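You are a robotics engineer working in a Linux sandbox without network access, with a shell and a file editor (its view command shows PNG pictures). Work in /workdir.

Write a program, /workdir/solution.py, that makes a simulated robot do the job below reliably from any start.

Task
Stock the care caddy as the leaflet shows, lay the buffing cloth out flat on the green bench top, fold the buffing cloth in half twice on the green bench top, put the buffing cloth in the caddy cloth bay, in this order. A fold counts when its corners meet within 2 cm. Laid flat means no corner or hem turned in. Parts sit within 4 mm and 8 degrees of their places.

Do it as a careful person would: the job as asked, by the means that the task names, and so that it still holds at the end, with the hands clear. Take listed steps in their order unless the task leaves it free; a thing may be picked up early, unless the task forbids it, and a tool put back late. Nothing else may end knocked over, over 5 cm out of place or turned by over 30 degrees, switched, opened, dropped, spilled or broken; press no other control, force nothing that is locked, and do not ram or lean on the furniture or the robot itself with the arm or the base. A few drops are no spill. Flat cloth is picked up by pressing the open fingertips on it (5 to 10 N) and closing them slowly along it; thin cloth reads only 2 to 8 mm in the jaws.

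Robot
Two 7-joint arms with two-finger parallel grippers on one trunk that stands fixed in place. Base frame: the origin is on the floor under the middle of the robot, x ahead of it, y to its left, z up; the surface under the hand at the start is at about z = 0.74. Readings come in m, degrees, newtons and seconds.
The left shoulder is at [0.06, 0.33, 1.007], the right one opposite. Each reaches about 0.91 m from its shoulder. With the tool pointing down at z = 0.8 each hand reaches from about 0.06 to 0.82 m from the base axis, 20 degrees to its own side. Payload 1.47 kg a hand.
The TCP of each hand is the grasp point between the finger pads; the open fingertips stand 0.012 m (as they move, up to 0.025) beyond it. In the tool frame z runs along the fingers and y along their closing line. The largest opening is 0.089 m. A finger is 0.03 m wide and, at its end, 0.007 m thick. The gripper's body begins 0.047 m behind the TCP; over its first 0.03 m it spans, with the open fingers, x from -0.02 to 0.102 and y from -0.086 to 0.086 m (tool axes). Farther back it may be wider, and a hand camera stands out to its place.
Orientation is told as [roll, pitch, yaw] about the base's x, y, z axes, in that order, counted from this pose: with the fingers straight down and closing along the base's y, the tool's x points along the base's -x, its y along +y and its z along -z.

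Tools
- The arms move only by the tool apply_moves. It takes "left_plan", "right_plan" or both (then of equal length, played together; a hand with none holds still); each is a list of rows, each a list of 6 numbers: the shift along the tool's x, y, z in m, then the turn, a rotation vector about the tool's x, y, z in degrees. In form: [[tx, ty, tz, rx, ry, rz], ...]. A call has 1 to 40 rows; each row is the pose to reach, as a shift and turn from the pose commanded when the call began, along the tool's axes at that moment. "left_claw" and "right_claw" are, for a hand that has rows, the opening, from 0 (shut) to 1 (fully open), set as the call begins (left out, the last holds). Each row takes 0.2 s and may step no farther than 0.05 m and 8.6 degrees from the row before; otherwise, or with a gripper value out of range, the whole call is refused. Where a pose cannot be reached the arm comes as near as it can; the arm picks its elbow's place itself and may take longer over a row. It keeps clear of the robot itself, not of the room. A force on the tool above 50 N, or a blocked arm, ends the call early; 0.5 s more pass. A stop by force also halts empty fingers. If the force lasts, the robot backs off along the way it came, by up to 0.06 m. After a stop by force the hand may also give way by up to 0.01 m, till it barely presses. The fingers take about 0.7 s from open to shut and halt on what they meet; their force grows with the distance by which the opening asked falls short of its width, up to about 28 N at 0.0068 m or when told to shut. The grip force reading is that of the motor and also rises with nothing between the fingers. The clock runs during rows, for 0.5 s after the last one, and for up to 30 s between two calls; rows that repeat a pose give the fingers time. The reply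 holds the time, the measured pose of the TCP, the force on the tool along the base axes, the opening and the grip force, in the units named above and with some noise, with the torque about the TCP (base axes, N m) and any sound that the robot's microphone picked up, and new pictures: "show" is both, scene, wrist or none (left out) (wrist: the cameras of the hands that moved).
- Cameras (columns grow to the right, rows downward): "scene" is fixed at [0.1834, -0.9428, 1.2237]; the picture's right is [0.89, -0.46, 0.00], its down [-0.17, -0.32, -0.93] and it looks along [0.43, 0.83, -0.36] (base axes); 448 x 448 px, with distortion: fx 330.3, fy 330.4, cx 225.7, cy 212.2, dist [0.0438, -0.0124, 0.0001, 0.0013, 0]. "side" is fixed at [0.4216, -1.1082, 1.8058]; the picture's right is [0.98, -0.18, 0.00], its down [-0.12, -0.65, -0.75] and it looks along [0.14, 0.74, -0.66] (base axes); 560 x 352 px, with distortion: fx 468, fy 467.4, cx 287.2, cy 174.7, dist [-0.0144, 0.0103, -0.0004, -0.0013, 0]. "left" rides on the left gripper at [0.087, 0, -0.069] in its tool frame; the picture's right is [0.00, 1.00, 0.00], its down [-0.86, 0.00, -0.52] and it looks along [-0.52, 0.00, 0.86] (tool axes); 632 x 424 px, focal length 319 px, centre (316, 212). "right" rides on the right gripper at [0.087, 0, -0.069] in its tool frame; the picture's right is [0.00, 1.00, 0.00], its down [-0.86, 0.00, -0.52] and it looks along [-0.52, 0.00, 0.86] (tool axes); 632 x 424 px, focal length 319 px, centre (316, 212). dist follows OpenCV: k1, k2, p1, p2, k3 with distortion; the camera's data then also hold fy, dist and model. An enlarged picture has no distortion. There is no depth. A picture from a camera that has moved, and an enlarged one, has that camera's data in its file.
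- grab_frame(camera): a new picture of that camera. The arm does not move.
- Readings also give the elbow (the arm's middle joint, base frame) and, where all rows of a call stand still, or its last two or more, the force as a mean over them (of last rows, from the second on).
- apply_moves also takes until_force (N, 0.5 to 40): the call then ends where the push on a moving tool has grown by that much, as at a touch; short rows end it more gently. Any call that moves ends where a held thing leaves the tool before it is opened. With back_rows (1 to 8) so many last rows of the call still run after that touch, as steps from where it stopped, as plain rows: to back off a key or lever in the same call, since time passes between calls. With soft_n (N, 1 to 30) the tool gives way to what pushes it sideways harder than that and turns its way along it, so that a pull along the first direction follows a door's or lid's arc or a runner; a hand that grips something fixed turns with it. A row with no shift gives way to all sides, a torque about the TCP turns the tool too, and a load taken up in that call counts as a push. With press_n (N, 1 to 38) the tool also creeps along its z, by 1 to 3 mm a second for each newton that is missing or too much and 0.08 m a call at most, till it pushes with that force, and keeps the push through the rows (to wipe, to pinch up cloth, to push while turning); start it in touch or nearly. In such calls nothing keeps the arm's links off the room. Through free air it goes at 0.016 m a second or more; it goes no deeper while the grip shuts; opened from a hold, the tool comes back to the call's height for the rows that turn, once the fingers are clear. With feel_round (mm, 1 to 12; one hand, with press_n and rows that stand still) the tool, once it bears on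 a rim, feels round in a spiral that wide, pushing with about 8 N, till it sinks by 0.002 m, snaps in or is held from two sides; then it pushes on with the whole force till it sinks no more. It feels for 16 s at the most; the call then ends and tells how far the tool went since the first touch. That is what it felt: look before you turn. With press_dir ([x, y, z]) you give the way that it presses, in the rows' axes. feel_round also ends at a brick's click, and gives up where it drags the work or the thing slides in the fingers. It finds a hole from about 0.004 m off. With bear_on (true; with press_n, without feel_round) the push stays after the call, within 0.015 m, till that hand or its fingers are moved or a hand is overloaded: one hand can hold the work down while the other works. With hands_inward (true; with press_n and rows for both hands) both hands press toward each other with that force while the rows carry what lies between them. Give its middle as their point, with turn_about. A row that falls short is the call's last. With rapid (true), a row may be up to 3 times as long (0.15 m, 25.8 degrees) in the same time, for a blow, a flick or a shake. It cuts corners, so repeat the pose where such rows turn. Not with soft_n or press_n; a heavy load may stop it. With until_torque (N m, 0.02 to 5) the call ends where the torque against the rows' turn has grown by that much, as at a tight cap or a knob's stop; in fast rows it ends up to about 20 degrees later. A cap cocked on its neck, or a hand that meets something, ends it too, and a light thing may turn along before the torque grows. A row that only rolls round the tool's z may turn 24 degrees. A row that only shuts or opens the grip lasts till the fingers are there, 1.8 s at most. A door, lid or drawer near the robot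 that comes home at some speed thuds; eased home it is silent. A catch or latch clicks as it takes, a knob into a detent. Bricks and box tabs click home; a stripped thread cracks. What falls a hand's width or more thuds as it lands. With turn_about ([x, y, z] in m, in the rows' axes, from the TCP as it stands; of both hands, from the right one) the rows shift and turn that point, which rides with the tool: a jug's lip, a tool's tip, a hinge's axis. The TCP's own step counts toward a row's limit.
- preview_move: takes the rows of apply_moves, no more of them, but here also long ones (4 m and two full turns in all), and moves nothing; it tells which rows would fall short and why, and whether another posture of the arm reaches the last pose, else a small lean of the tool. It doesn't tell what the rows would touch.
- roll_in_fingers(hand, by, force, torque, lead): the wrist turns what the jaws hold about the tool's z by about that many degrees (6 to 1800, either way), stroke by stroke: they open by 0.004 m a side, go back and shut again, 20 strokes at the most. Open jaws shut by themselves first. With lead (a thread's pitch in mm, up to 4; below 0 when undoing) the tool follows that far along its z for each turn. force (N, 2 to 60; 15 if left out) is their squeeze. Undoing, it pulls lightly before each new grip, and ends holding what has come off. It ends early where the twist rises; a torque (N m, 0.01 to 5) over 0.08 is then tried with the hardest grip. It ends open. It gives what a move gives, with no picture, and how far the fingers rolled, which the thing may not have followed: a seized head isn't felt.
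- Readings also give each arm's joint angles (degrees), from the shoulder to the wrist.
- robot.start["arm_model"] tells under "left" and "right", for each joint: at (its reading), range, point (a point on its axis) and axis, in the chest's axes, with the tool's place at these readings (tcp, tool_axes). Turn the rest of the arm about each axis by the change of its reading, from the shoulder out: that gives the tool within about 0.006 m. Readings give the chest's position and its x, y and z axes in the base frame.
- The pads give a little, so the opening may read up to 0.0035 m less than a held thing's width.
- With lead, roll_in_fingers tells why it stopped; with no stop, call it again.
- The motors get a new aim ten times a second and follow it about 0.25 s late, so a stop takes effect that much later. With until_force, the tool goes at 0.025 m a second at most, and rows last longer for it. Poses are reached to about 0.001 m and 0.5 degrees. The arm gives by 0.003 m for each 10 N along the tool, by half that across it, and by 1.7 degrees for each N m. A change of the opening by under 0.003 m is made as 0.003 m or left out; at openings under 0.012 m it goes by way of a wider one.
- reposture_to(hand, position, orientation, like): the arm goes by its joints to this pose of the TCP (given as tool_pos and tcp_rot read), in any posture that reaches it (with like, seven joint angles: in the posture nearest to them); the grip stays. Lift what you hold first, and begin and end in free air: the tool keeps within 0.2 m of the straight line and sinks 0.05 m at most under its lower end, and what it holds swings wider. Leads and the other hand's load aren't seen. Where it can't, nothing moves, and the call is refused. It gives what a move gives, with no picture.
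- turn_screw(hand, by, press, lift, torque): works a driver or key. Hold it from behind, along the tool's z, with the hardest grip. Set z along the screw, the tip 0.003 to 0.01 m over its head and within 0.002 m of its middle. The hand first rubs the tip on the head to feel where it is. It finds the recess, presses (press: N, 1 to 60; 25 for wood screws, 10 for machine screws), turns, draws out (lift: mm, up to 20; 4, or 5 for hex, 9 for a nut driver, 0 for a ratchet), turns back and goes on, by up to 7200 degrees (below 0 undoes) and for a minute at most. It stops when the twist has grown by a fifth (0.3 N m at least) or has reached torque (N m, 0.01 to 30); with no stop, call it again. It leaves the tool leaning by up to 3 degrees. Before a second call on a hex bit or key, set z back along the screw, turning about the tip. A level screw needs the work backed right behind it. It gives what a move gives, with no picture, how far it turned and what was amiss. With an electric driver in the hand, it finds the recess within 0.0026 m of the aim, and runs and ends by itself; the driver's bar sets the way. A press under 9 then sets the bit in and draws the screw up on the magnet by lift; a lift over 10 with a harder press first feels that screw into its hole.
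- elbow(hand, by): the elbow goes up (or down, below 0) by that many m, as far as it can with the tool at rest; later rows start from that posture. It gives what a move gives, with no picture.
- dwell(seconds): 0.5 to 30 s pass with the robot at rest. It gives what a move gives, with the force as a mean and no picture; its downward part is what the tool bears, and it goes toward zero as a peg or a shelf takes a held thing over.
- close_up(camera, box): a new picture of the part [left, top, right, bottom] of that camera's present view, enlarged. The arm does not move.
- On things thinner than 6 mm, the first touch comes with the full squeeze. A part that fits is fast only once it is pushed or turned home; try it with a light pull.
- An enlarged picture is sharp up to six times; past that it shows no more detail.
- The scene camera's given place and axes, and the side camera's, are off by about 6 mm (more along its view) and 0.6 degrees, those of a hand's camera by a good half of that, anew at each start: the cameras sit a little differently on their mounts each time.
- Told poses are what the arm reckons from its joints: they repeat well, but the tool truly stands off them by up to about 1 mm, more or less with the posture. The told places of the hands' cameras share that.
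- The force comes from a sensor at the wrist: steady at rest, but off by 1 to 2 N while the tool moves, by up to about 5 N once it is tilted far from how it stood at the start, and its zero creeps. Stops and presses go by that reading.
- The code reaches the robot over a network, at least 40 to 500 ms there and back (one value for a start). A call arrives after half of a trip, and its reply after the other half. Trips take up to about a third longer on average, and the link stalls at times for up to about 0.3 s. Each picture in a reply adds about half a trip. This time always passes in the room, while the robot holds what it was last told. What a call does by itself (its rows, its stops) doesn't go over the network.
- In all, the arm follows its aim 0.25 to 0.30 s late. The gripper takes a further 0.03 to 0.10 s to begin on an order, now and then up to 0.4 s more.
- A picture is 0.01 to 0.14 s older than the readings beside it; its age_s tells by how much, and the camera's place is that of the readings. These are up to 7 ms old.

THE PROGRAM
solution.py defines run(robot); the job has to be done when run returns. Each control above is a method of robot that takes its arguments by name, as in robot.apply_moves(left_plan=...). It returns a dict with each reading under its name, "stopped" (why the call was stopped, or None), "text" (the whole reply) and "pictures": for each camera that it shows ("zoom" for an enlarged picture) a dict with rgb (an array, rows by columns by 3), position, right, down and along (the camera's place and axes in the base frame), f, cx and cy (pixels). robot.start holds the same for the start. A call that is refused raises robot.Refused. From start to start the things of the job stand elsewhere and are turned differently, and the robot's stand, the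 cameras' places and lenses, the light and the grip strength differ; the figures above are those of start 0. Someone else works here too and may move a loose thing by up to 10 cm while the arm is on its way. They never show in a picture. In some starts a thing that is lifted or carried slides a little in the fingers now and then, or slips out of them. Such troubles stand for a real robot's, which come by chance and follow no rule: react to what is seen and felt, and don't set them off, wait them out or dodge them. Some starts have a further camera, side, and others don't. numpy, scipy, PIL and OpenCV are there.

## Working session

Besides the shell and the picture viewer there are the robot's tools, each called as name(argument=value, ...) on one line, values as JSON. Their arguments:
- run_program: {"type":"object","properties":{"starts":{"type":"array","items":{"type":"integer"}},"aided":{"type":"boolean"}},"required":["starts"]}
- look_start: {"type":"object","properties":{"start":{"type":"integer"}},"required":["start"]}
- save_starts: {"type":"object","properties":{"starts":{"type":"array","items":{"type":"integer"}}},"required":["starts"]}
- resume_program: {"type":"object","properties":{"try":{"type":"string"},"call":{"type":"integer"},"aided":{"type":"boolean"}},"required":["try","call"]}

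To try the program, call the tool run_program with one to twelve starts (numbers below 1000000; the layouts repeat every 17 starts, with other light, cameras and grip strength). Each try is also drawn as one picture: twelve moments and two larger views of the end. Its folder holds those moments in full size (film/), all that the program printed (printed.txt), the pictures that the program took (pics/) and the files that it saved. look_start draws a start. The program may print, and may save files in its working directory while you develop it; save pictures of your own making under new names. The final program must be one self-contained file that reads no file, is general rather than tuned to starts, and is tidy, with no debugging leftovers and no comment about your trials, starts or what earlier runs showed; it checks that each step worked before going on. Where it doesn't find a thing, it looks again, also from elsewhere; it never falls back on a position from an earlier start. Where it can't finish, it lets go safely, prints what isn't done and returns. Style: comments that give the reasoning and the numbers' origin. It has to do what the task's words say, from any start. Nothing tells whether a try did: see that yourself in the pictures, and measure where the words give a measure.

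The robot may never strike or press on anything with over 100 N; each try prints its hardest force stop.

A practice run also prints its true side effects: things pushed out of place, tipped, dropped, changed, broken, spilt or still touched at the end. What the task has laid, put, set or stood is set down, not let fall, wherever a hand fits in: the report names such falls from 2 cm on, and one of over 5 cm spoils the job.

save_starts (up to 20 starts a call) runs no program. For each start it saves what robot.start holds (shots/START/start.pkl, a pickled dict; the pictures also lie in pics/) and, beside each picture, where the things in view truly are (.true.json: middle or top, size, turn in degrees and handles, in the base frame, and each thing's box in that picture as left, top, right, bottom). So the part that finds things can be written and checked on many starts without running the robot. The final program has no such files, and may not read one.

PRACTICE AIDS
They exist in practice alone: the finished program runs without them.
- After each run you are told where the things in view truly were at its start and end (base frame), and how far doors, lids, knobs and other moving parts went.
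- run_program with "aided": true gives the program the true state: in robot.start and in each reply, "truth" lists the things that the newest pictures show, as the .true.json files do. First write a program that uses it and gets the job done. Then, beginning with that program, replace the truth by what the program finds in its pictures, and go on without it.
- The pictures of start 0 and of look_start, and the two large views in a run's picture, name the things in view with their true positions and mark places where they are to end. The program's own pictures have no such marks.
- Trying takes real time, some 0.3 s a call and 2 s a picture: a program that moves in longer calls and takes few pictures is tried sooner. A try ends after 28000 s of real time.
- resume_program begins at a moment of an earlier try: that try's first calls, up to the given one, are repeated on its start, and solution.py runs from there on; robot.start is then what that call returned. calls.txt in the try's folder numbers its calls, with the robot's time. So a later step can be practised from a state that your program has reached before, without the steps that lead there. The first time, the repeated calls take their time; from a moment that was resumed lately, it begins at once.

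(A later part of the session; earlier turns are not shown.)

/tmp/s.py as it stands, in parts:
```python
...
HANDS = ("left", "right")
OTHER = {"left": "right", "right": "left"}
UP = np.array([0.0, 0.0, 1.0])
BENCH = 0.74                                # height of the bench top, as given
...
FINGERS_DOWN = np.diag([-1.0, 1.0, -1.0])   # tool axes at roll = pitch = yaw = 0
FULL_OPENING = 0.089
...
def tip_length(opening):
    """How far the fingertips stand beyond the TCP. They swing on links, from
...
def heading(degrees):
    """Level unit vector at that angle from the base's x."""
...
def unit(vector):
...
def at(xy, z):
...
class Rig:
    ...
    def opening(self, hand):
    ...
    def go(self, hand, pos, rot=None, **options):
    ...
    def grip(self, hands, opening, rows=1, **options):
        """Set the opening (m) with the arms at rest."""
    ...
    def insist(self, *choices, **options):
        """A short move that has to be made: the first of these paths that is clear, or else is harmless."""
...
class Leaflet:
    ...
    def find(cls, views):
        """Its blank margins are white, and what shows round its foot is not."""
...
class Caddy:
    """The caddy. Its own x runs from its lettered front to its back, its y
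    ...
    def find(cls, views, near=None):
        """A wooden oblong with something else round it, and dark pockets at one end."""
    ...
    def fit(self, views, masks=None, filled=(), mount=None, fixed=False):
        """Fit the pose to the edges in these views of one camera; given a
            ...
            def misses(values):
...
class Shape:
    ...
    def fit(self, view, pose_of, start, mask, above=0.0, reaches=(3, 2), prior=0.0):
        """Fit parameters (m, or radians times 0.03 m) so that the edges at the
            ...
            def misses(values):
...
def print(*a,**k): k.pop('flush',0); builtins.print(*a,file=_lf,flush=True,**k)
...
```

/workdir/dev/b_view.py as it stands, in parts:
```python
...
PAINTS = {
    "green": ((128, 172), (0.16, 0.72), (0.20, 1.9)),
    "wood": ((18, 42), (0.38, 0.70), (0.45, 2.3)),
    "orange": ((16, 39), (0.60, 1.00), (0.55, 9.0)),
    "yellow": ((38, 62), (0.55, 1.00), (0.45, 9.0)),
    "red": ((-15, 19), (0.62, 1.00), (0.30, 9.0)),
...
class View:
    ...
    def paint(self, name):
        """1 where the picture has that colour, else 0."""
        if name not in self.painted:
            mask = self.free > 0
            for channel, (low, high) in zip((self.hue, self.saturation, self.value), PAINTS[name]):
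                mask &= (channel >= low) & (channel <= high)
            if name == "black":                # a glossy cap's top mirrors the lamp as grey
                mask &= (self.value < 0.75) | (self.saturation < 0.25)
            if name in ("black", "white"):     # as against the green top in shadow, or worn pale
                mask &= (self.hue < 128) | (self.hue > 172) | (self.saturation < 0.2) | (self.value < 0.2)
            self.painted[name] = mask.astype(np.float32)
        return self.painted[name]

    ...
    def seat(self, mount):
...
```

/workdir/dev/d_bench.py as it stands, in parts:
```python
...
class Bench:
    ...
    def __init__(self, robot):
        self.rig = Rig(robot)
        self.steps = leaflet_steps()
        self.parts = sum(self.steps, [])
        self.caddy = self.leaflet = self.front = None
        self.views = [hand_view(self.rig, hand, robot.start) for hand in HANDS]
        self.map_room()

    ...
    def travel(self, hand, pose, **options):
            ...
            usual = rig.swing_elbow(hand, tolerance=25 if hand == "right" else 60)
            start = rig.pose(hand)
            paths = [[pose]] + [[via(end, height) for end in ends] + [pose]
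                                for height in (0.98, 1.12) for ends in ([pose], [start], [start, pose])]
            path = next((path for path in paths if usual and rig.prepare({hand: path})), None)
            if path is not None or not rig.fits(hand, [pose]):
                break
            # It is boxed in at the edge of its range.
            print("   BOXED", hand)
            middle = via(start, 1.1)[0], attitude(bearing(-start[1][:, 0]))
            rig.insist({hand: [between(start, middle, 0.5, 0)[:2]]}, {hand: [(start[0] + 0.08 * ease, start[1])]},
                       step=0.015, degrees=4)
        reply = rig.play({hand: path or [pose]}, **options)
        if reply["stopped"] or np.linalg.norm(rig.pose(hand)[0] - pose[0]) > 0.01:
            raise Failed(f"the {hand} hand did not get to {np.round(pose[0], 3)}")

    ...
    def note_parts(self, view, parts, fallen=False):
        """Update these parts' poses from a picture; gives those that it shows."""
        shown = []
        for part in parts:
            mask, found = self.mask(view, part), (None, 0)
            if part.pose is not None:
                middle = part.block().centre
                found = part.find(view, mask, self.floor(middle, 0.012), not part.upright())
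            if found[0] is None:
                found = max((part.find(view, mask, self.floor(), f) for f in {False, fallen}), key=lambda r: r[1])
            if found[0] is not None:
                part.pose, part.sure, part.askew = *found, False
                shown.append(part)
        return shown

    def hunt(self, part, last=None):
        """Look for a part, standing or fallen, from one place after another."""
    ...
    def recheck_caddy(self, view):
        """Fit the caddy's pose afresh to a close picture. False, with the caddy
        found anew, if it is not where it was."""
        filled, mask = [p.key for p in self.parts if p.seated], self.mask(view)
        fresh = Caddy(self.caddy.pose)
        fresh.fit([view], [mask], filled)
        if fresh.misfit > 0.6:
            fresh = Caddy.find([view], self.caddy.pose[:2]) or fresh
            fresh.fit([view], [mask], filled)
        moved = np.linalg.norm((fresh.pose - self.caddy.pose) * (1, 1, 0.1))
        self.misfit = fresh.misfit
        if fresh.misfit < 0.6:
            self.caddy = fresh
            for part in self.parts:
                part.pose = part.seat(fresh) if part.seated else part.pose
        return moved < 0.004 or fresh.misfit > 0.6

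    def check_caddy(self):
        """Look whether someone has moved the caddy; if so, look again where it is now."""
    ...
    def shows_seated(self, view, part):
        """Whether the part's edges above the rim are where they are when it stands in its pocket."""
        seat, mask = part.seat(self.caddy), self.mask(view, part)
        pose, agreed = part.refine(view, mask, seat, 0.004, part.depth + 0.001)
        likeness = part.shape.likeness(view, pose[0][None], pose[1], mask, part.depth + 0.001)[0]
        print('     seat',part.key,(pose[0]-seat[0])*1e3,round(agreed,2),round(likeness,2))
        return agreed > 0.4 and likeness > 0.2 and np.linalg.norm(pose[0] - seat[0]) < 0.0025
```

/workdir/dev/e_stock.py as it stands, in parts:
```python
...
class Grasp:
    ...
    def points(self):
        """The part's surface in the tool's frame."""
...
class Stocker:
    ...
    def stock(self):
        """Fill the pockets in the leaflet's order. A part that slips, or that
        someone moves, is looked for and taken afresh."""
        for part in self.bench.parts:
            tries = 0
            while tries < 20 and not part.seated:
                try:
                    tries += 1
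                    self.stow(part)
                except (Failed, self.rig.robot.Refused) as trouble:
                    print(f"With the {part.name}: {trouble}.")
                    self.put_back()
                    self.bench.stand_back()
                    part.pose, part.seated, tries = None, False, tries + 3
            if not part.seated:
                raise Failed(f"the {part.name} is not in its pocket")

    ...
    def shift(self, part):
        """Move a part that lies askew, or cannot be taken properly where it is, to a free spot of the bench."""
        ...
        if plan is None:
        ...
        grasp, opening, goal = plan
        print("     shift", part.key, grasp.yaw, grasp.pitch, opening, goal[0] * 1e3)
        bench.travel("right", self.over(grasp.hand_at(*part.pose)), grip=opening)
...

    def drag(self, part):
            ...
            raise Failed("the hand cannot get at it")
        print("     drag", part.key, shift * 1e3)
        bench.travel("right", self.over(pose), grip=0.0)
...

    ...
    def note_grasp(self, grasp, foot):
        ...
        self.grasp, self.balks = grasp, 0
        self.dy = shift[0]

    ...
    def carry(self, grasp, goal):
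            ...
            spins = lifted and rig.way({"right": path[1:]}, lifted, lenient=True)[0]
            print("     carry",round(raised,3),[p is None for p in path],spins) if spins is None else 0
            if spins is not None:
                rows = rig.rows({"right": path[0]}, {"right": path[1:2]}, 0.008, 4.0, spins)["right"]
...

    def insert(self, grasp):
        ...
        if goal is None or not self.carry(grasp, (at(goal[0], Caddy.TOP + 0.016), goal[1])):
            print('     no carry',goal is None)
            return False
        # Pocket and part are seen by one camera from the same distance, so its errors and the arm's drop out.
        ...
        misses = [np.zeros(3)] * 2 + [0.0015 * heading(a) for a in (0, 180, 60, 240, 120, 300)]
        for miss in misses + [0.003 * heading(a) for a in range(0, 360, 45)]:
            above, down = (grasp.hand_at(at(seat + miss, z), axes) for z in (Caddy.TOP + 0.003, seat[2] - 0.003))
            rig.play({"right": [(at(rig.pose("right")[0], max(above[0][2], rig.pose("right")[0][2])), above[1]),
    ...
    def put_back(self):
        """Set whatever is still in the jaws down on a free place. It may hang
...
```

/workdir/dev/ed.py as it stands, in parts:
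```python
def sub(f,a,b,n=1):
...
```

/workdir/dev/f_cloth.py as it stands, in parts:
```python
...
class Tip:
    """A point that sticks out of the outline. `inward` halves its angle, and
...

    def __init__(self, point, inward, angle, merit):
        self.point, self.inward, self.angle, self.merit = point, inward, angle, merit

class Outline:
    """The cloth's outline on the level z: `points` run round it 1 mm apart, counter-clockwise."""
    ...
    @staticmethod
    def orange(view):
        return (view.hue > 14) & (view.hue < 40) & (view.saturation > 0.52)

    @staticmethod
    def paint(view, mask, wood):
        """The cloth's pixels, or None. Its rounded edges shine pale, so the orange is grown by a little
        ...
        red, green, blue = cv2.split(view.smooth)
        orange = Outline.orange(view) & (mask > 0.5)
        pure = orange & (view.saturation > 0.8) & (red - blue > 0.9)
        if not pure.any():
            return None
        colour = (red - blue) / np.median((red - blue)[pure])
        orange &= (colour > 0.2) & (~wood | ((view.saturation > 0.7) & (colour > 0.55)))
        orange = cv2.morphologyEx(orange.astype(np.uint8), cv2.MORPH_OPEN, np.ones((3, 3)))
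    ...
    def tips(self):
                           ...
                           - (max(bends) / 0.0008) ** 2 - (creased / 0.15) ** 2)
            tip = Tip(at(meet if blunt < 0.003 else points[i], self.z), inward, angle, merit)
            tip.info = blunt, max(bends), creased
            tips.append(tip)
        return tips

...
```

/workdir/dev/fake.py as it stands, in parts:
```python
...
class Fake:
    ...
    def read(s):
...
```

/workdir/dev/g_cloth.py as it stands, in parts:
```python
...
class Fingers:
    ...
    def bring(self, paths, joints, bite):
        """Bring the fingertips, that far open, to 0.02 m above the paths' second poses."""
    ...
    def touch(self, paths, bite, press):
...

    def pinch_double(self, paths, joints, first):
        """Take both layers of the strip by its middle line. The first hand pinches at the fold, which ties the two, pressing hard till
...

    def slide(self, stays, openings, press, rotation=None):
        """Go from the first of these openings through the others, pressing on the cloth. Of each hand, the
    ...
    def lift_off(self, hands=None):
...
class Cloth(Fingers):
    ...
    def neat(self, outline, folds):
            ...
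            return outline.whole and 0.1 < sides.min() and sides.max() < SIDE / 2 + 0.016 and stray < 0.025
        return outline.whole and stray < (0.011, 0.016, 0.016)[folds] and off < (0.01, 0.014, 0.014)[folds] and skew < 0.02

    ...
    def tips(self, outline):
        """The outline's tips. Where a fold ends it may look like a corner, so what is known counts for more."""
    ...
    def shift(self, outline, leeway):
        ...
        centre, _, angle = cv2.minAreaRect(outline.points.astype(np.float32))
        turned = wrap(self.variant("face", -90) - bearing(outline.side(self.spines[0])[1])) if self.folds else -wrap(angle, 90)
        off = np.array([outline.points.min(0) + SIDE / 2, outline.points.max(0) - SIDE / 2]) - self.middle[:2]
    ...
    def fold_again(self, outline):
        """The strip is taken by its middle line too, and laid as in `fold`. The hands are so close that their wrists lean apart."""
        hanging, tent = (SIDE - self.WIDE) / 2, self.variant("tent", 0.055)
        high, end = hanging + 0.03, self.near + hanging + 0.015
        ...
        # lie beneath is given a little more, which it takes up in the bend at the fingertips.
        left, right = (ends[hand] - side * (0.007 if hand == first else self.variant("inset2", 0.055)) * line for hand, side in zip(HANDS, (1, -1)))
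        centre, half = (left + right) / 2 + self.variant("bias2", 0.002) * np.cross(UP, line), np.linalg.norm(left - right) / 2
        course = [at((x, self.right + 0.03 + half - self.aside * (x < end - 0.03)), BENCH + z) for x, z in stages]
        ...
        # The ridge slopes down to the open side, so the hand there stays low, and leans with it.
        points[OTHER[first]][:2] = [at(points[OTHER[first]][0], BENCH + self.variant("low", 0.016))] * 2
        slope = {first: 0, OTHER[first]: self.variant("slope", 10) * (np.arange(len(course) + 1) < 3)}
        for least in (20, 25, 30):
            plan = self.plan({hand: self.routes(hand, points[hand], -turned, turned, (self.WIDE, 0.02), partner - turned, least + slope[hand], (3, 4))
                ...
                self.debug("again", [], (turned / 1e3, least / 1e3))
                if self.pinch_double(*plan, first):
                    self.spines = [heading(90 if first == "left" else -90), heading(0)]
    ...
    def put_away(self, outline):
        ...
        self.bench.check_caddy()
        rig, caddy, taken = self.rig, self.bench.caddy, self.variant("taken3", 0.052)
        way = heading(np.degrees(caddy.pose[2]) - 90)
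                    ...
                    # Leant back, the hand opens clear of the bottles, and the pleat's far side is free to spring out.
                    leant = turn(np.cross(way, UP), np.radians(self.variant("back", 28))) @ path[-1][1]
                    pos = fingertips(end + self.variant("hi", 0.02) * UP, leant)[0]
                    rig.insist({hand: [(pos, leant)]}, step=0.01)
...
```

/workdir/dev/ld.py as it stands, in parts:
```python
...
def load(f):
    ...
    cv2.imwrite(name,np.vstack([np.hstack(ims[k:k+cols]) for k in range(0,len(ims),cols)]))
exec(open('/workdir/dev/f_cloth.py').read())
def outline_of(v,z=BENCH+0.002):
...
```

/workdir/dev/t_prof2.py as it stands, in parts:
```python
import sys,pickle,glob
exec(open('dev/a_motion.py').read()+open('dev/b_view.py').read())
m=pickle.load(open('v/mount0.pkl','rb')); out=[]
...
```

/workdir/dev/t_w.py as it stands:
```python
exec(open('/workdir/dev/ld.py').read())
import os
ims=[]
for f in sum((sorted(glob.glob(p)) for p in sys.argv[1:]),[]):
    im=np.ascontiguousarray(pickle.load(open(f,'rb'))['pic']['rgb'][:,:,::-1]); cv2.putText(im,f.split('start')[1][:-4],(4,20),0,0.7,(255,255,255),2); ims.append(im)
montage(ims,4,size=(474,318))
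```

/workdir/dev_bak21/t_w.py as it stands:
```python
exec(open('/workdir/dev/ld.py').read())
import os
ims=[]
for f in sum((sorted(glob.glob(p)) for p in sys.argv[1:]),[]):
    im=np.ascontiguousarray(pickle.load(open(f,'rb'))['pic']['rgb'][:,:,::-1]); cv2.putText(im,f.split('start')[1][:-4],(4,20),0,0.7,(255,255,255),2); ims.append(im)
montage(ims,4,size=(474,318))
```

```bash
cd /workdir && cat > /tmp/t4.py <<'E'
exec(open('/workdir/dev/ld.py').read())
def get(f):
    d=pickle.load(open(f,'rb')); r=d['read']; H={}
    for h in HANDS:
        rot=Rotation.from_euler('xyz',r[h+'_tcp_rot'],degrees=True).as_matrix()@FINGERS_DOWN; H[h]=np.array(r[h+'_tool_pos'])+tip_length(0.01)*rot[:,2]
    return d,H
for f in sorted(glob.glob('runs/139_*/w*_l.pkl')):
    d,H=get(f)
    n=unit(np.cross(at(H['left']-H['right'],0),UP)); t=d['truth'].get('buffing cloth')
    if not t: continue
    C=np.array(t['own_corners']); x=(C-H['left'])@n*1e3
    print(f[14:],np.sort(x).round(),'dx',(x[x<0].min()+x[x>0].max()).round(),'mean dx',(x.sum()/2).round())
E
python3 /tmp/t4.py; python3 dev/t_w.py "runs/139_start14[0-3]/w*tent_l.pkl" "runs/139_start149/w*tent_l.pkl"  "runs/139_start14[0-3]/w*both_r.pkl" "runs/139_start149/w*both_r.pkl"
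```

```text
139/w302_tent_l.pkl [-133. -132.  132.  132.] dx -2.0 mean dx -1.0
139/w304_flanks_l.pkl [-131. -130.  132.  132.] dx 0.0 mean dx 1.0
139/w308_herded_l.pkl [-102. -102.  102.  103.] dx 2.0 mean dx 1.0
139/w321_both_l.pkl [-102. -102.  104.  105.] dx 2.0 mean dx 2.0
140/w376_tent_l.pkl [-130. -127.  138.  142.] dx 11.0 mean dx 11.0
140/w378_flanks_l.pkl [-131. -129.  134.  139.] dx 8.0 mean dx 7.0
140/w382_herded_l.pkl [-110. -108.  114.  120.] dx 10.0 mean dx 8.0
140/w387_both_l.pkl [-106. -104.  106.  120.] dx 14.0 mean dx 8.0
140/w618_tent_l.pkl [-128. -125.  123.  129.] dx 1.0 mean dx -0.0
140/w620_flanks_l.pkl [-126. -122.  123.  130.] dx 3.0 mean dx 2.0
140/w624_herded_l.pkl [-96. -92.  96. 103.] dx 7.0 mean dx 5.0
140/w633_both_l.pkl [-92. -88.  86. 106.] dx 14.0 mean dx 6.0
141/w521_tent_l.pkl [-132. -128.  119.  133.] dx 1.0 mean dx -4.0
141/w523_flanks_l.pkl [-129. -126.  118.  132.] dx 3.0 mean dx -3.0
141/w527_herded_l.pkl [-110. -107.   99.  113.] dx 3.0 mean dx -2.0
141/w540_both_l.pkl [-86. -84.  89. 107.] dx 21.0 mean dx 13.0
142/w457_tent_l.pkl [-129. -128.  135.  137.] dx 7.0 mean dx 7.0
142/w459_flanks_l.pkl [-131. -130.  132.  133.] dx 2.0 mean dx 2.0
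142/w463_herded_l.pkl [-111. -109.  114.  116.] dx 5.0 mean dx 5.0
142/w476_both_l.pkl [-106. -105.  106.  108.] dx 2.0 mean dx 1.0
142/w663_tent_l.pkl [-121. -117.  130.  132.] dx 10.0 mean dx 11.0
142/w665_flanks_l.pkl [-121. -117.  130.  133.] dx 12.0 mean dx 13.0
142/w669_herded_l.pkl [-99. -96. 111. 114.] dx 15.0 mean dx 15.0
142/w674_both_l.pkl [-101.  -98.  103.  107.] dx 6.0 mean dx 5.0
143/w408_tent_l.pkl [-125. -122.  137.  139.] dx 14.0 mean dx 14.0
143/w410_flanks_l.pkl [-124. -121.  134.  137.] dx 13.0 mean dx 13.0
143/w414_herded_l.pkl [-103. -101.  114.  117.] dx 14.0 mean dx 14.0
143/w423_both_l.pkl [-76. -73. 103. 117.] dx 41.0 mean dx 36.0
143/w701_tent_l.pkl [-128. -122.  121.  127.] dx -1.0 mean dx -1.0
143/w703_flanks_l.pkl [-128. -121.  120.  126.] dx -2.0 mean dx -2.0
143/w707_herded_l.pkl [-100.  -92.   91.   98.] dx -3.0 mean dx -2.0
143/w712_both_l.pkl [-96. -88.  87.  89.] dx -7.0 mean dx -4.0
144/w255_tent_l.pkl [-128. -127.  130.  134.] dx 6.0 mean dx 4.0
144/w257_flanks_l.pkl [-130. -128.  128.  132.] dx 2.0 mean dx 1.0
144/w261_herded_l.pkl [-107. -106.  107.  112.] dx 5.0 mean dx 3.0
144/w266_both_l.pkl [-108. -107.  103.  105.] dx -3.0 mean dx -4.0
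144/w471_tent_l.pkl [-120. -118.  125.  125.] dx 6.0 mean dx 7.0
144/w473_flanks_l.pkl [-119. -117.  125.  125.] dx 7.0 mean dx 8.0
144/w477_herded_l.pkl [-96. -94. 106. 106.] dx 9.0 mean dx 10.0
144/w482_both_l.pkl [-98. -96. 103. 104.] dx 7.0 mean dx 7.0
144/w691_tent_l.pkl [-124. -120.  130.  130.] dx 6.0 mean dx 8.0
144/w693_flanks_l.pkl [-124. -120.  130.  130.] dx 5.0 mean dx 7.0
144/w697_herded_l.pkl [-102.  -98.  109.  110.] dx 9.0 mean dx 10.0
144/w702_both_l.pkl [-104.  -99.  104.  105.] dx 2.0 mean dx 3.0
149/w312_tent_l.pkl [-124. -118.  131.  136.] dx 12.0 mean dx 12.0
149/w314_flanks_l.pkl [-122. -118.  132.  138.] dx 16.0 mean dx 15.0
149/w318_herded_l.pkl [-101.  -97.  114.  120.] dx 18.0 mean dx 17.0
149/w323_both_l.pkl [-90. -87.  91. 109.] dx 20.0 mean dx 12.0
149/w496_tent_l.pkl [-127. -124.  132.  138.] dx 11.0 mean dx 10.0
149/w498_flanks_l.pkl [-121. -119.  130.  137.] dx 15.0 mean dx 13.0
149/w502_herded_l.pkl [-89. -89. 103. 111.] dx 22.0 mean dx 18.0
149/w507_both_l.pkl [-81. -81.  93. 104.] dx 23.0 mean dx 17.0
151/w292_tent_l.pkl [-131. -129.  133.  136.] dx 5.0 mean dx 4.0
151/w294_flanks_l.pkl [-130. -128.  131.  135.] dx 4.0 mean dx 3.0
151/w298_herded_l.pkl [-103.  -99.  105.  108.] dx 5.0 mean dx 6.0
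151/w307_both_l.pkl [-90. -87. 102. 110.] dx 20.0 mean dx 17.0
151/w492_tent_l.pkl [-127. -125.  119.  121.] dx -6.0 mean dx -6.0
151/w494_flanks_l.pkl [-127. -125.  119.  120.] dx -7.0 mean dx -7.0
151/w498_herded_l.pkl [-107. -103.   96.   98.] dx -9.0 mean dx -8.0
151/w503_both_l.pkl [-94. -87.  88.  89.] dx -5.0 mean dx -2.0
```

View /workdir/v/a.png

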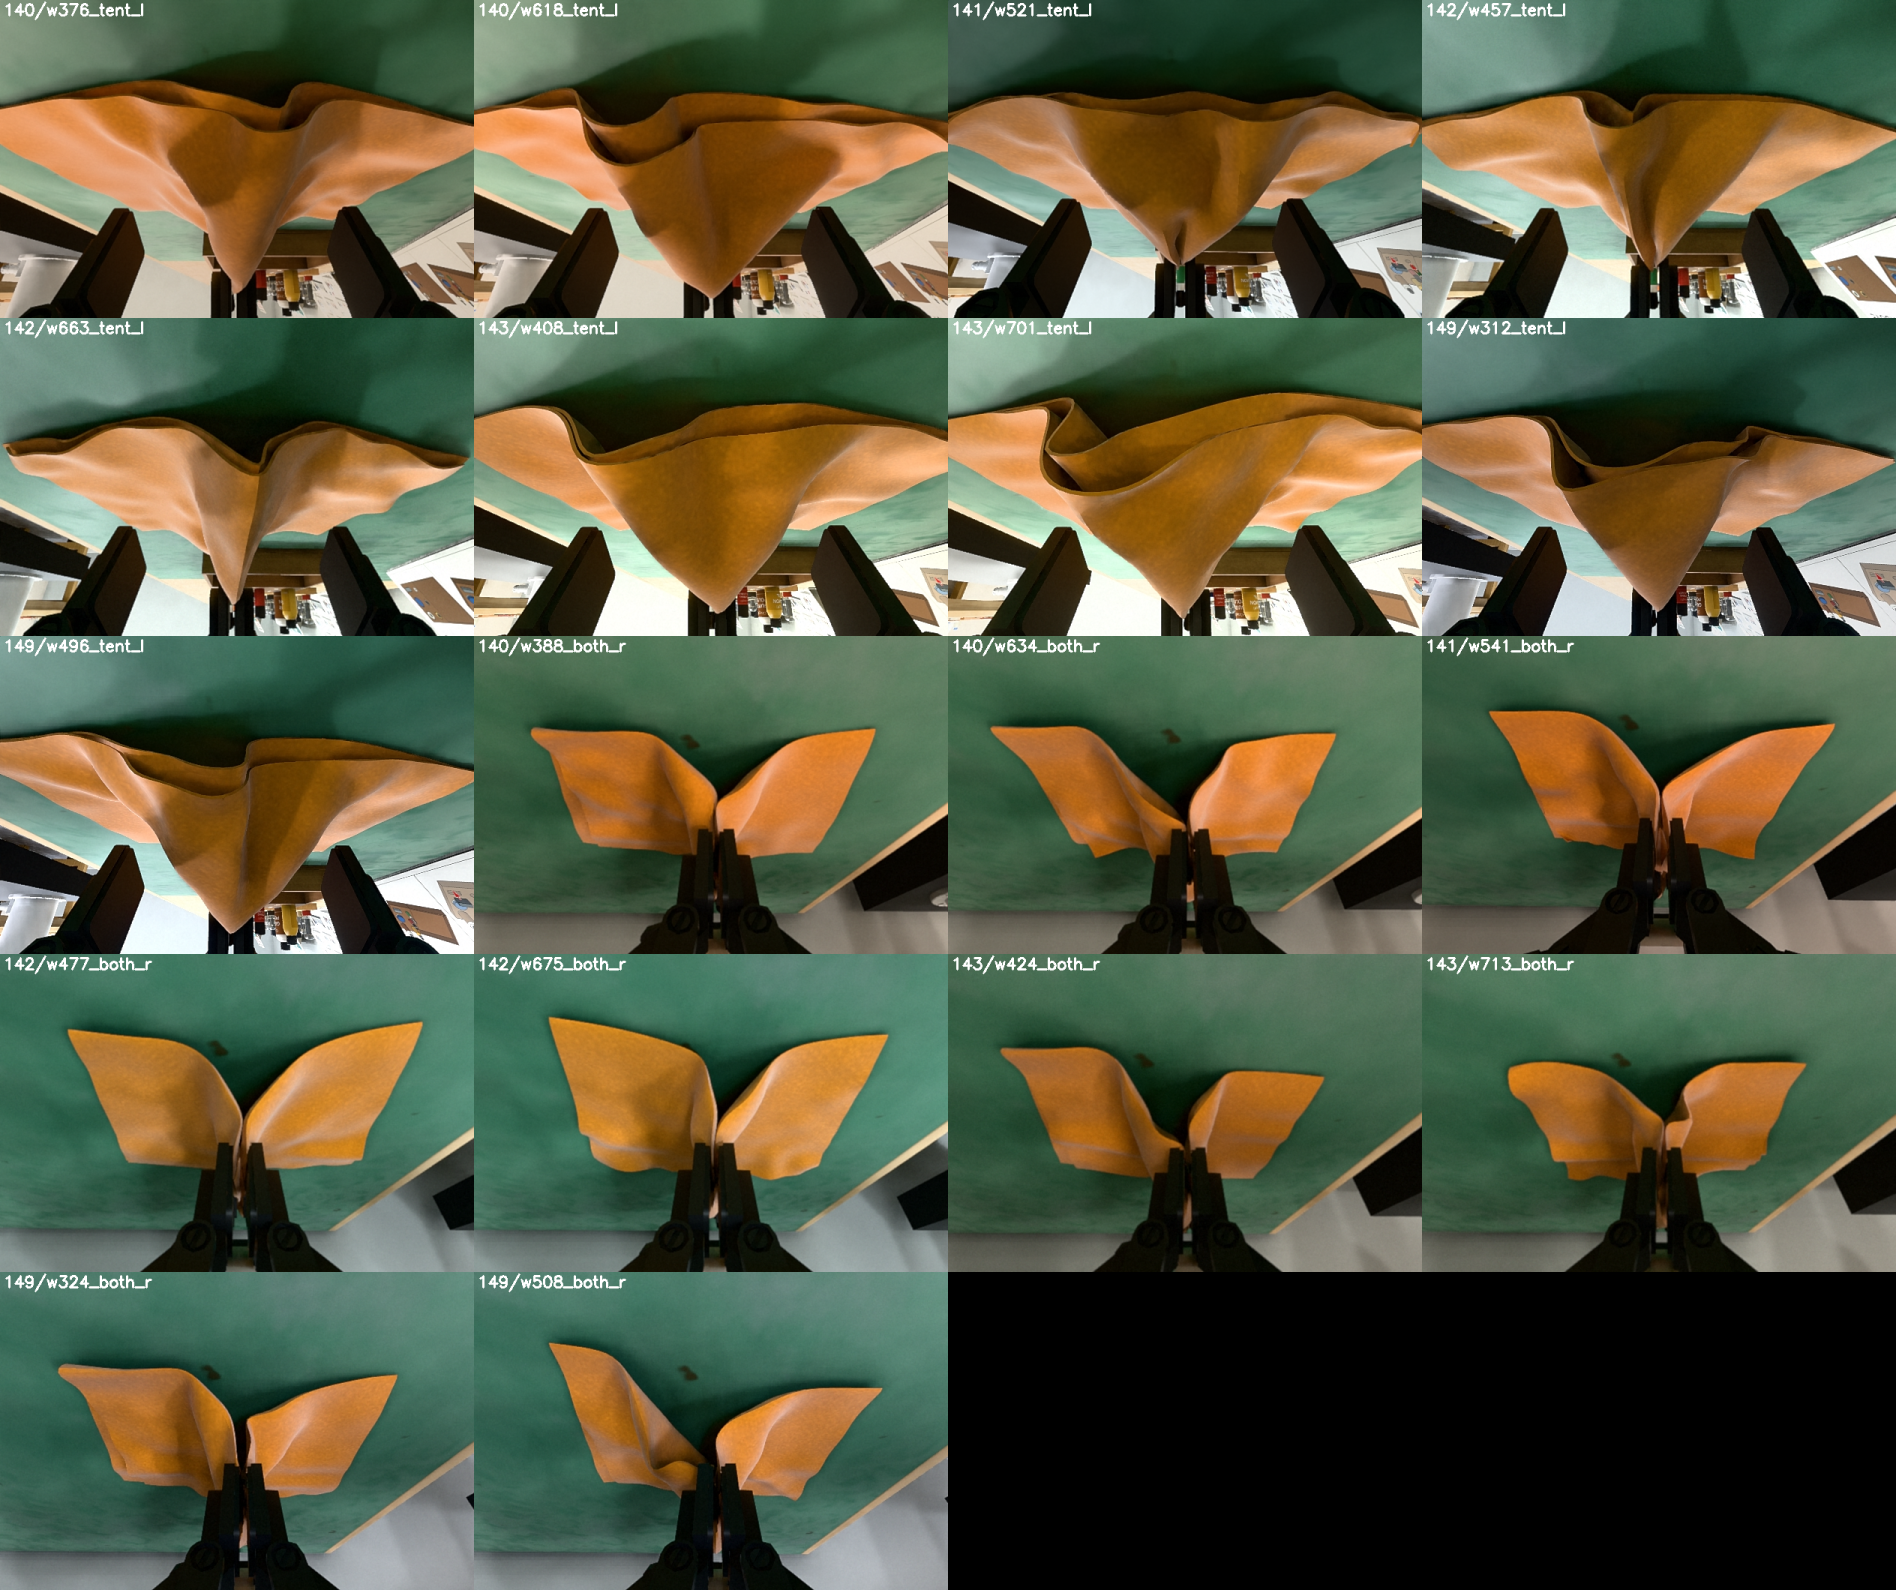

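```bash
cd /workdir/dev && cat > /tmp/e1.py <<'E'
exec(open('/workdir/dev/ed.py').read())
# 1 cloth paint
sub('f_cloth.py','''    def orange(view):
        return (view.hue > 14) & (view.hue < 40) & (view.saturation > 0.52)
''','''    def orange(view, saturation):
        """The pixels that are orange and that saturated. Where the red is over-exposed, orange turns yellow and pale."""
        glare = view.rgb[..., 0] > 250
        return (view.hue > 14) & (view.hue < 43 + 15 * glare) & (view.saturation > saturation - 0.12 * glare)
''')
sub('f_cloth.py','''        orange = Outline.orange(view) & (mask > 0.5)
        pure = orange & (view.saturation > 0.8) & (red - blue > 0.9)
''','''        orange = Outline.orange(view, 0.52) & (mask > 0.5)
        pure = orange & Outline.orange(view, 0.8) & (red - blue > 0.8)
''')
sub('f_cloth.py','(~wood | ((view.saturation > 0.7) & (colour > 0.55)))','(~wood | (Outline.orange(view, 0.7) & (colour > 0.55)))')
sub('f_cloth.py','''            tip = Tip(at(meet if blunt < 0.003 else points[i], self.z), inward, angle, merit)
            tip.info = blunt, max(bends), creased
            tips.append(tip)
''','''            tips.append(Tip(at(meet if blunt < 0.003 else points[i], self.z), inward, merit))
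''')
sub('f_cloth.py','''    def __init__(self, point, inward, angle, merit):
        self.point, self.inward, self.angle, self.merit = point, inward, angle, merit''','''    def __init__(self, point, inward, merit):
        self.point, self.inward, self.merit = point, inward, merit''')
# 3 oil
sub('b_view.py','''            mask = self.free > 0
            for channel, (low, high) in zip((self.hue, self.saturation, self.value), PAINTS[name]):
''','''            mask, hue = self.free > 0, self.hue
            if name == "yellow" and self.paint("wood").mean() > 0.01:       # a cast shifts it along with the wood's hue of 30
                hue = hue + 30 - np.median(hue[self.paint("wood") > 0])
            for channel, (low, high) in zip((hue, self.saturation, self.value), PAINTS[name]):
''')
sub('b_view.py','"yellow": ((38, 62)','"yellow": ((37.5, 62)')
sub('d_bench.py','''        print('     seat',part.key,(pose[0]-seat[0])*1e3,round(agreed,2),round(likeness,2))
        return agreed > 0.4 and likeness > 0.2 and np''','''        self.debug_seat(part.key,(pose[0]-seat[0])*1e3,round(agreed,2),round(likeness,2))
        return (agreed > 0.65 or agreed > 0.4 and likeness > 0.2) and np''')
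# 4 hunt first
sub('e_stock.py','''        for part in self.bench.parts:
            tries = 0
''','''        for part in self.bench.parts:
            if part.pose is None:       # unseen, it could be knocked over
                with contextlib.suppress(Failed):
                    self.bench.hunt(part)
        for part in self.bench.parts:
            tries = 0
''')
# 5 caddy
sub('d_bench.py','''        fresh = Caddy(self.caddy.pose)
        fresh.fit([view], [mask], filled)
        if fresh.misfit > 0.6:
            fresh = Caddy.find([view], self.caddy.pose[:2]) or fresh
            fresh.fit([view], [mask], filled)
        moved = np.linalg.norm((fresh.pose - self.caddy.pose) * (1, 1, 0.1))
        self.misfit = fresh.misfit
        if fresh.misfit < 0.6:
''','''
        def guesses():
            """Where it was; where the colours put it; and places round about, since a fit draws in from some 5 mm only."""
            yield self.caddy.pose
            yield (Caddy.find([view], self.caddy.pose[:2]) or self.caddy).pose
            for radius, count in ((0.008, 6), (0.016, 12)):
                yield from (self.caddy.pose + radius * heading(360 * k / count) for k in range(count))

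        for pose in guesses():
            fresh = Caddy(pose)
            fresh.fit([view], [mask], filled)
            if fresh.misfit < 0.6:
                break
        moved = np.linalg.norm((fresh.pose - self.caddy.pose) * (1, 1, 0.1))
        self.confirmed = fresh.misfit < 0.6
        if self.confirmed:
''')
sub('d_bench.py','return moved < 0.004 or fresh.misfit > 0.6','return moved < 0.004 or not self.confirmed')
sub('d_bench.py','''        self.caddy = self.leaflet = self.front = None
''','''        self.caddy = self.leaflet = self.front = None
        self.confirmed = True       # whether the caddy's pose fitted the last picture that it was checked in
''')
sub('d_bench.py','part.pose, part.sure, part.askew = *found, False','part.pose, part.askew = found[0], False')
sub('d_bench.py','''            print("   BOXED", hand)
''','''            self.debug_seat("BOXED", hand)
''')
sub('e_stock.py','''        for miss in misses + [0.003 * heading(a) for a in range(0, 360, 45)]:
''','''        misses += [0.003 * heading(a) for a in range(0, 360, 45)]
        for miss in misses if bench.confirmed else misses[:2]:
''')
sub('e_stock.py','''            self.put_back()
            bench.hunt(part, last)
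''','''            self.put_back()
            if not bench.confirmed:
                bench.check_caddy()
            bench.hunt(part, last)
''')
sub('e_stock.py','print("     shift", part.key','bench.debug_seat("shift", part.key')
sub('e_stock.py','print("     drag", part.key','bench.debug_seat("drag", part.key')
sub('e_stock.py','''            print("     carry",round(raised,3),[p is None for p in path],spins) if spins is None else 0
''','')
sub('e_stock.py','''            print('     no carry',goal is None)
''','''            bench.debug_seat('no carry',goal is None)
''')
sub('e_stock.py','self.dy = shift[0]','self.debug_dy = shift[0]')
# 7 second fold
s=open('g_cloth.py').read()
a=s.index('    def pinch_double('); b=s.index('    def slide(')
s=s[:a]+'''    def pinch_double(self, paths, joints, first, thickest):
        """Take both layers of the strip by its middle line. The first hand pinches at the fold, which ties the two,
        pressing hard till they have buckled. Raised a little, the strip stands up as a ridge, one layer nested in
        the other. That tends to veer off the middle line, so the other hand is set down on its flanks and herds it
        back. It shuts in the air: on the bench it would draw in more of the upper layer. False, with the hands
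        clear, if the first pleat is of one layer only, or thicker than it may be."""
        rig, second, still, narrow = self.rig, OTHER[first], {first: np.zeros(3)}, 0.05
        self.bring(paths, joints, self.WIDE)
        rig.grip(second, FULL_OPENING)
        self.debug("before", [])
        self.touch({first: paths[first]}, self.WIDE, self.FIRM)
        self.slide(still, self.WIDE - np.array([0, 0.005, 0.013, 0.025]), self.FIRM)
        self.debug("ridge", [first])
        self.slide(still, np.linspace(self.WIDE - 0.025, 0.013, 3), 6)
        rig.grip(first, 0.0, rows=5, press_n=6)
        self.debug("shut", [first])
        if not self.DOUBLE < rig.opening(first) < thickest:
            self.slide(still, np.linspace(0.012, self.WIDE + 0.01, 4), 5)
            self.lift_off()
            return False
        self.debug("pleat", [])
        rig.insist({first: paths[first][2:3]}, step=0.015)
        self.debug("tent", [first])
        self.holding, (pos, rot) = list(HANDS), paths[second][2]
        rig.go(second, pos - 0.04 * UP, rot, step=0.005, until_force=2, anyway=True)
        self.debug("flanks", [second])
        self.slide({second: np.zeros(3)}, np.linspace(FULL_OPENING, narrow, 4), 3)
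        self.debug("herded", [second])
        for deeper in (0, 0.01):
            rig.grip(second, narrow, rows=2)
            rig.insist({second: [(pos - deeper * UP, rot)]}, step=0.02)
            rig.grip(second, 0.03, rows=1)
            rig.grip(second, 0.0, rows=3)
            self.debug("shut", [second])
            if rig.opening(second) > self.PLEAT:
                break
        self.debug("both", [])
        return True

'''+s[b:]
open('g_cloth.py','w').write(s)
sub('g_cloth.py','''        points[OTHER[first]][:2] = [at(points[OTHER[first]][0], BENCH + self.variant("low", 0.016))] * 2
        slope = {first: 0, OTHER[first]: self.variant("slope", 10) * (np.arange(len(course) + 1) < 3)}
''','''        # As the ridge rises, that side swings by some 4 mm toward the far end.
        points[OTHER[first]][:2] = [at(points[OTHER[first]][0] - 0.004 * np.cross(UP, line), BENCH + 0.016)] * 2
        slope = {first: 0, OTHER[first]: 10 * (np.arange(len(course) + 1) < 3)}
''')
sub('g_cloth.py','''                if self.pinch_double(*plan, first):''','''                # A pleat that props the jaws open is doubled in itself, and hangs askew.
                if self.pinch_double(*plan, first, self.variant("thick", 0.0055) if self.misses < 3 else 1.0):''')
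sub('g_cloth.py','self.variant("tent", 0.055)','0.055')
sub('g_cloth.py','self.variant("inset2", 0.055)','0.055')
sub('g_cloth.py','self.variant("bias2", 0.002)','0.002')
sub('g_cloth.py','self.variant("taken3", 0.052)','0.052')
sub('g_cloth.py','self.variant("back", 28)','28')
sub('g_cloth.py','self.variant("hi", 0.02)','0.02')
sub('g_cloth.py','self.variant("face", -90)','-90')
sub('g_cloth.py','stray < (0.011, 0.016, 0.016)[folds] and off < (0.01, 0.014, 0.014)[folds] and skew < 0.02','stray < (0.011, 0.016, 0.016)[folds] and off < (0.01, 0.014, 0.018)[folds] and skew < (0.02, 0.02, 0.025)[folds]')
E
python3 /tmp/e1.py; grep -n "debug\|\.dy\|misfit\|\.sure" dbg.py r1.py c1.py c2.py quiet.py | cut -c1-220; grep -h "felt" ../runs/139_*/log.txt | grep -v "^ *TC"; python3 sum.py 139 | cut -c1-400
```

```text
r1.py:6:    g=L['grasp']; print(f"#{s.rig.n} {g.part.key} up={g.part.upright()} yaw{g.yaw} p{g.pitch} sure={g.part.sure:.2f} low",(L['pose'][0]-g.part.pose[0])@L['rot']*1e3,round(L['agreed'],2),L['stopped'] or '')
r1.py:8:    g=L['grasp']; print(f"     held w={s.rig.opening('right')} dy={s.dy*1e3:.1f}",L['values']*[1e3,57.3],'match %.2f still %.2f'%(L['match'],L['still']),'true',*_tr(s,g))
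r1.py:10:    g=L['grasp']; f=g.part_at(*s.rig.pose('right'))[0]; print('     in:',L['miss'][:2]*1e3,(f-L['seat'])*1e3,'misfit',round(s.bench.misfit,2),'t',s.rig.now['clock'])
r1.py:11:Stocker.debug=_d; Stocker.debug2=_d2; Stocker.debug0=_d0
r1.py:15:        b.look_round(); print('cad',b.caddy.pose*[1e3,1e3,57.3],round(b.caddy.misfit,2),[p.key for p in b.parts if p.pose is None])
c1.py:25:Fingers.debug=_cd; Fingers.variant=lambda s,k,d:VAR.get(k,d)
c1.py:35:        b.look_round(); print('cad',b.caddy.pose*[1e3,1e3,57.3],round(b.caddy.misfit,2),[p.key for p in b.parts if p.pose is None],b.front,g.wall_y)
#498 t=866 felt [31, 38]
#698 t=1227 felt [36, 31]
#729 t=1278 felt [39, 33]
#734 t=1342 felt [35, 28]
#288 t=495 felt [31, 27]
#320 t=546 felt [13, 25]
#504 t=901 felt [30, 27]
#535 t=952 felt [7, 26]
#531 t=1144 felt [13, 36]
#525 t=1122 felt [35, 32]
#557 t=1179 felt [3, 29]
139_start139 .23 T t .15 .23 T t .60 J+ .66 .71 I>c+ .85 W2 .90 W2 .99* S 1.00* fold F1:(3)* S F1:(2)* again F2:(16) T t .26 J .27 J+ .27 .33 I<+ !!an arm was stopped with the cloth. .26 a>+ .40 I>c+ .45 I>c+ .71 rt 1809 1057.1 []
139_start140 .24 T t .47 J+ .52 I>c+ .68 .72 I>c+ .75 S .79 W1+++ .84 W1 .84 W1 .85 I>c+ .83 W2 .98* S 1.00* fold F1:(7)* S F1:(7)* again F2:(22) T t .37 J+ .39 I>c+ .37 a>+ .80 .84 I>c+ .85 W2 .88 W2 .99 W2 1.02* S 1.01* fold F1:(15)* S F1:(15)* again F2:(45) T t .19 rt 1805 1381.8 []
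139_start141 .21 T t .35 J+ .29 .34 T t .42 J .44 J+ .58 .64 I>c+ .64 I<+ .69 I<+ .83 W1 .86 W2 .87 W1 .99 S .98 W1 .98 W1 .98 I>c+ .87 W2 1.00 W2 1.00 W1 1.01* fold F1:(19)* S F1:(18)* again F2:(36) T t .37 J+ .44 I<+ .45 J+ .49 T t .34 J+ .77 rt 1789 1270.1 []
139_start142 .21 T t .32 J+ .48 J+ .70 I>c+ .76 S .77 W2 .82 S .81 W2 .85 S .84 W2 .89 W1+++ .92 W1 .98 W1++++ .98 W1 .99 I>c+ .91 W2 .98 W1 .95 S .99* fold F1:(2)* S F1:(2)* again F2:(47)* stF T t .58 J+ .68 .73 a>c+ .85 S .88 W2 .98 W2+++ 1.00* fold F1:(4)* S F1:(4)* again F2:(18)* stT away w8.9 B(12)* stT DONE B.25 T t .16 .21 T t .26 .28 rt 1812 1398.8 []
139_start143 .24 I<+ .23 .25 I<+ .65 .75 I<+ .86 W1 .87 W1 .94 W1 .98 S .95 W2 .97 W1 .96 I>c+ .86 W2 .98 W1 .99* fold F1:(3)* S F1:(3)* again F2:(72) T t .34 J+ .47 J+ .47 T t .40 J+ .35 J+ .72 I<+ .77 W2 BOX .72 I<+ .90 W1 .92 W1 .99* fold F1:(14)* S F1:(14)* again F2:(12)* stT away w8.4 B(31)* rt 1807 1381.9 []
139_start144 .21 T t .43 J+ .56 J+ .90 W2 1.00* fold F0:.99* fold F1:(8)* S F1:(8)* again F2:(17)* stT away w8.3 B(13)* stF T t .15 .27 T t .43 J+ .58 J+ .90 W2 .99* fold F1:(8)* S F1:(8)* again F2:(13)* stT away w11.9 B(21)* stF T t .40 J+ .49 J+ .83 I>c+ .89 W2 1.00* S 1.00* fold F1:(7)* S F1:(7)* again F2:(15)* rt 1788 1304.7 []
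139_start146 .15 T t .12 .20 T t .21 J .18 J .15 .26 T t .33 J .27 J+ .36 J .36 J+ .45 J+ .24 T t .19 .24 T t .11 .13 T t .18 .19 T t .15 .35 I>s+ .32 .32 T t .30 J+ .61 J .63 J+ .35 T t .27 J+ .21 .23 I<+ .17 rt 1850 1144.3 []
139_start147 [<run_path>.Failed: the fret paste tin is not in its pocket] .26 T t .36 J+ .37 J .39 J+ .56 J+ .42 J+ .36 a>c+ .23 .27 T t .26 J+ .37 J+ .76 I>c+ .76 W1+ .86 S .87 W1 .94 S .94 W1 .96 S .97 W2 BOX .95 W1 .95 I>c+ .85 S .85 W1 .92 S .91 W1 .99 rt 1760 1326.1 ['paste', 'strings', 'eraser', 'brush']
139_start148 [<run_path>.Failed: the lemon oil bottle is not in its pocket] .20 T t .42 J+ .55 J .52 J+ .50 T t .49 .50 T t .43 J .42 J+ .33 T t .38 J .38 J+ .40 T t .59 .62 I>c+ .62 T t .33 J .34 J+ .43 T t .41 J .42 rt 1766 1132.6 ['oil', 'paste', 'strings', 'eraser', 'brush']
139_start149 .18 T t .18 .22 T t .38 J .38 J+ .70 .80 I>c+ .91 W1 1.00* fold F1:(8)* S F1:(8)* again F2:(32) T t .58 J+ .41 J .40 J+ .76 .84 I>c+ .90 W2++++ .99* fold F1:(8)* S F1:(8)* again F2:(55)* stF T t .40 J+ .41 J .41 J+ .99* S 1.00* fold F0:.96 W1 F0:.99* fold F1:(11)* rt 1791 1463.5 []
139_start151 .19 T t .37 J+ .48 T t .54 J+ .62 J+ .89 W2 .95 S 1.00* fold F1:(6)* S F1:(6)* again F2:(35) T t .23 .28 T t .59 J+ .67 .71 I< .70 S .69 I>c+ .87 W2 1.00* fold F1:(4)* S F1:(3)* again F2:(17)* stT away w10.0 B(19)* stF T t .50 J+ .76 .80 I>c+ .90 W1++ .99 rt 1774 1371.8 []
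139_start152 [<run_path>.Failed: the lemon oil bottle is not in its pocket] .25 T t .19 .26 T t .31 J .30 J+ .41 T t .37 J .36 J+ .46 J+ .85 I>c+ .86 W2++++ 1.00 W1 1.00 W1 1.00 I>c+ .91 W1+ 1.00 S 1.00 W1 1.00 I>c+ .86 W2++++ 1.00 W1 1.00 W1+++ 1.00 I>c+ .90 W1++ 1.00 W2++++ 1.00* fold F1:(17)* S F1:(17) T t .36 J+ .42 J+ .64 I>c+ .88 W1+ .95 rt 1770 1597.3 ['oil', 'paste', 'strings', 'eraser', '
```

```bash
cd /workdir; cat dev/t_off.py; grep -B3 -A1 "felt" runs/139_start144/log.txt | cut -c1-250; sed -n 1,25p dev/c1.py | cut -c1-300
```

```text
import sys,re,glob,ast,numpy as np
for run in sys.argv[1:]:
  for f in sorted(glob.glob(f'runs/{run}_start*/log.txt')):
    prev=[]
    for l in open(f):
        if re.search(r' (shut|scoop|again|away) ',l): 
            m=re.findall(r' w([\d.]+)',l); 
            if ' again ' in l or ' away ' in l: prev=[l.split()[2]]
            else: prev+=m
        if 'LOOK folds=2' in l or ('LOOK folds=1' in l):
            t=np.array(ast.literal_eval(re.search(r'truth (\[\[.*\]\])',l).group(1)))
            if 'folds=1' in l: last1=t; continue
            t=t[np.argsort(t[:,2])]
            d=max(np.linalg.norm(a-b) for a in t for b in t)
            print(f.split('/')[1][-3:],l.split()[0],re.search(r'bay=\d neat=\d',l).group(0),round(d),(t-t[0]*[1,1,0]-[0,0,740]).tolist(),re.search(r'sides.*stray \d+',l).group(0),prev[:6]); prev=[]
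    TC both [[407, 255, 746], [406, 257, 741], [619, 256, 741], [617, 258, 744]] [[514, 219, 761], [513, 151, 793]]
#269 t=465 laid l[499, 170, 771] yaw270 ln20 sw-42 F[-0.7, 0.5, 0.0] w3.2 r[499, 104, 773] yaw90 ln20 sw5 F[-0.5, 0.2, 0.1] w3.2
#279 t=480 LOOK folds=2 open=0.25 whole=True bay=0 neat=1 sides [150, 147, 144, 151] stray 4 mid [473, 152] truth [[405, 232, 750], [404, 233, 743], [403, 228, 742], [411, 219, 741]] 0.26 0.756 apart 17
#288 t=495 felt [31, 27]
   stacked True
--
#304 t=523 laid r[586, -115, 762] yaw180 ln1 sw3 F[-0.5, -0.2, -0.3] w7.2
#306 t=526 opened r[588, -139, 785] yaw180 ln28 sw10 F[-0.2, -0.1, -0.2] w60.5
#310 t=530 LOOK folds=2 open=0.24 whole=True bay=1 neat=1 sides [153, 134, 145, 148] stray 4 mid [591, -92] truth [[514, -25, 757], [510, -25, 748], [510, -30, 747], [522, -28, 747]] 0.25 0.767 apart 13
#320 t=546 felt [13, 25]
   stacked False
--
    TC both [[415, 261, 749], [413, 260, 741], [615, 252, 741], [614, 254, 742]] [[512, 220, 761], [513, 151, 793]]
#485 t=870 laid l[499, 169, 772] yaw270 ln20 sw-41 F[-1.3, 0.1, -0.2] w3.2 r[500, 103, 771] yaw90 ln20 sw0 F[-0.8, 0.3, 0.7] w3.6
#495 t=886 LOOK folds=2 open=0.25 whole=True bay=0 neat=1 sides [149, 146, 144, 153] stray 3 mid [476, 150] truth [[411, 227, 752], [404, 223, 744], [406, 225, 743], [412, 220, 741]] 0.25 0.754 apart 13
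#504 t=901 felt [30, 27]
   stacked True
--
#520 t=930 laid r[586, -116, 759] yaw180 ln1 sw-1 F[-1.0, -0.3, -0.1] w9.4
#522 t=933 opened r[588, -139, 785] yaw180 ln28 sw6 F[-0.3, -0.1, -0.2] w59.8
#526 t=937 LOOK folds=2 open=0.24 whole=True bay=1 neat=1 sides [133, 145, 142, 157] stray 8 mid [588, -89] truth [[516, -25, 759], [509, -28, 748], [513, -22, 748], [526, -16, 747]] 0.26 0.766 apart 21
#535 t=952 felt [7, 26]
   stacked False
VAR={}
def _snap(s,tag):
    g=s.rig; cam='side' if 'side' in g.robot.start['pictures'] or getattr(g,'hasside',False) else 'scene'
    if not hasattr(g,'sv'): g.sv=View(g.robot.start['pictures'].get(cam) or g.call('grab_frame',camera=cam)['pictures'][cam])
    hs=list(s.holding) or None
    c=np.mean([s.fingertip(h) for h in hs],0) if hs else s.spot.copy(); c=(c+at(s.middle,(c[2]+BENCH)/2))/2
    u=g.sv.project(c); r=g.sv.f*0.22/np.linalg.norm(c-g.sv.pos); H,W=g.sv.rgb.shape[:2]
    u=np.clip(u,[1.5*r,r],[W-1.5*r,H-r])
    p=g.call('close_up',camera=cam,box=[int(u[0]-1.5*r),int(u[1]-r),int(u[0]+1.5*r),int(u[1]+r)])['pictures']['zoom']
    pickle.dump(dict(pic=p,truth=dict(g.truth)),open(f'x{g.n:03d}_{tag}.pkl','wb'))
class TimeUp(Exception): pass
def _cd(s,tag,hands,*a):
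    r=s.rig.now; f=lambda v:np.round(np.array(v)*1e3).astype(int).tolist()
    if tag=='sides':
        o=a[0]; q,stray=o.quadrangle(); t=s.rig.truth.get('buffing cloth')
        print(f"#{s.rig.n} t={r['clock']:.0f} LOOK folds={s.folds} open={o.area/SIDE**2:.2f} whole={o.whole} bay={int(s.in_bay(o))} neat={int(_neat(s,o,s.folds or 0))} sides",f(np.linalg.norm(q-np.roll(q,1,0),axis=1)),'stray',f(stray),'mid',f(o.centre[:2]),*(['truth',f(t['own_corners']),t['lies_open
        if time.time()-s.rig.t0>VAR.get('real',1e9): raise TimeUp()
        return
    if tag not in ('carried','open','op','up'): print(f"#{s.rig.n} t={r['clock']:.0f} {tag}",*[f"{h[0]}{f(s.fingertip(h))} yaw{bearing(-s.rig.pose(h)[1][:,0])%360:.0f} ln{np.degrees(np.arccos(-s.rig.pose(h)[1][2,2])):.0f} sw{np.degrees(Chain.swivel(s.rig.chain[h].forward(s.rig.joints()[h])[2])):.0f}
    if tag in SNAP and s.folds: _snap(s,tag)
    if tag in WRIST and s.folds:
        for h in hands:
            p=s.rig.call('close_up',camera=h,box=[211,190,421,330] if tag!="laid" else [106,100,526,380])['pictures']['zoom']; pickle.dump(dict(pic=p),open(f'w{s.rig.n:03d}_{tag}_{h[0]}.pkl','wb')); print('    tc',f(s.rig.truth['buffing cloth']['own_corners']))
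SNAP=(); WRIST=()
Fingers.debug=_cd; Fingers.variant=lambda s,k,d:VAR.get(k,d)
```

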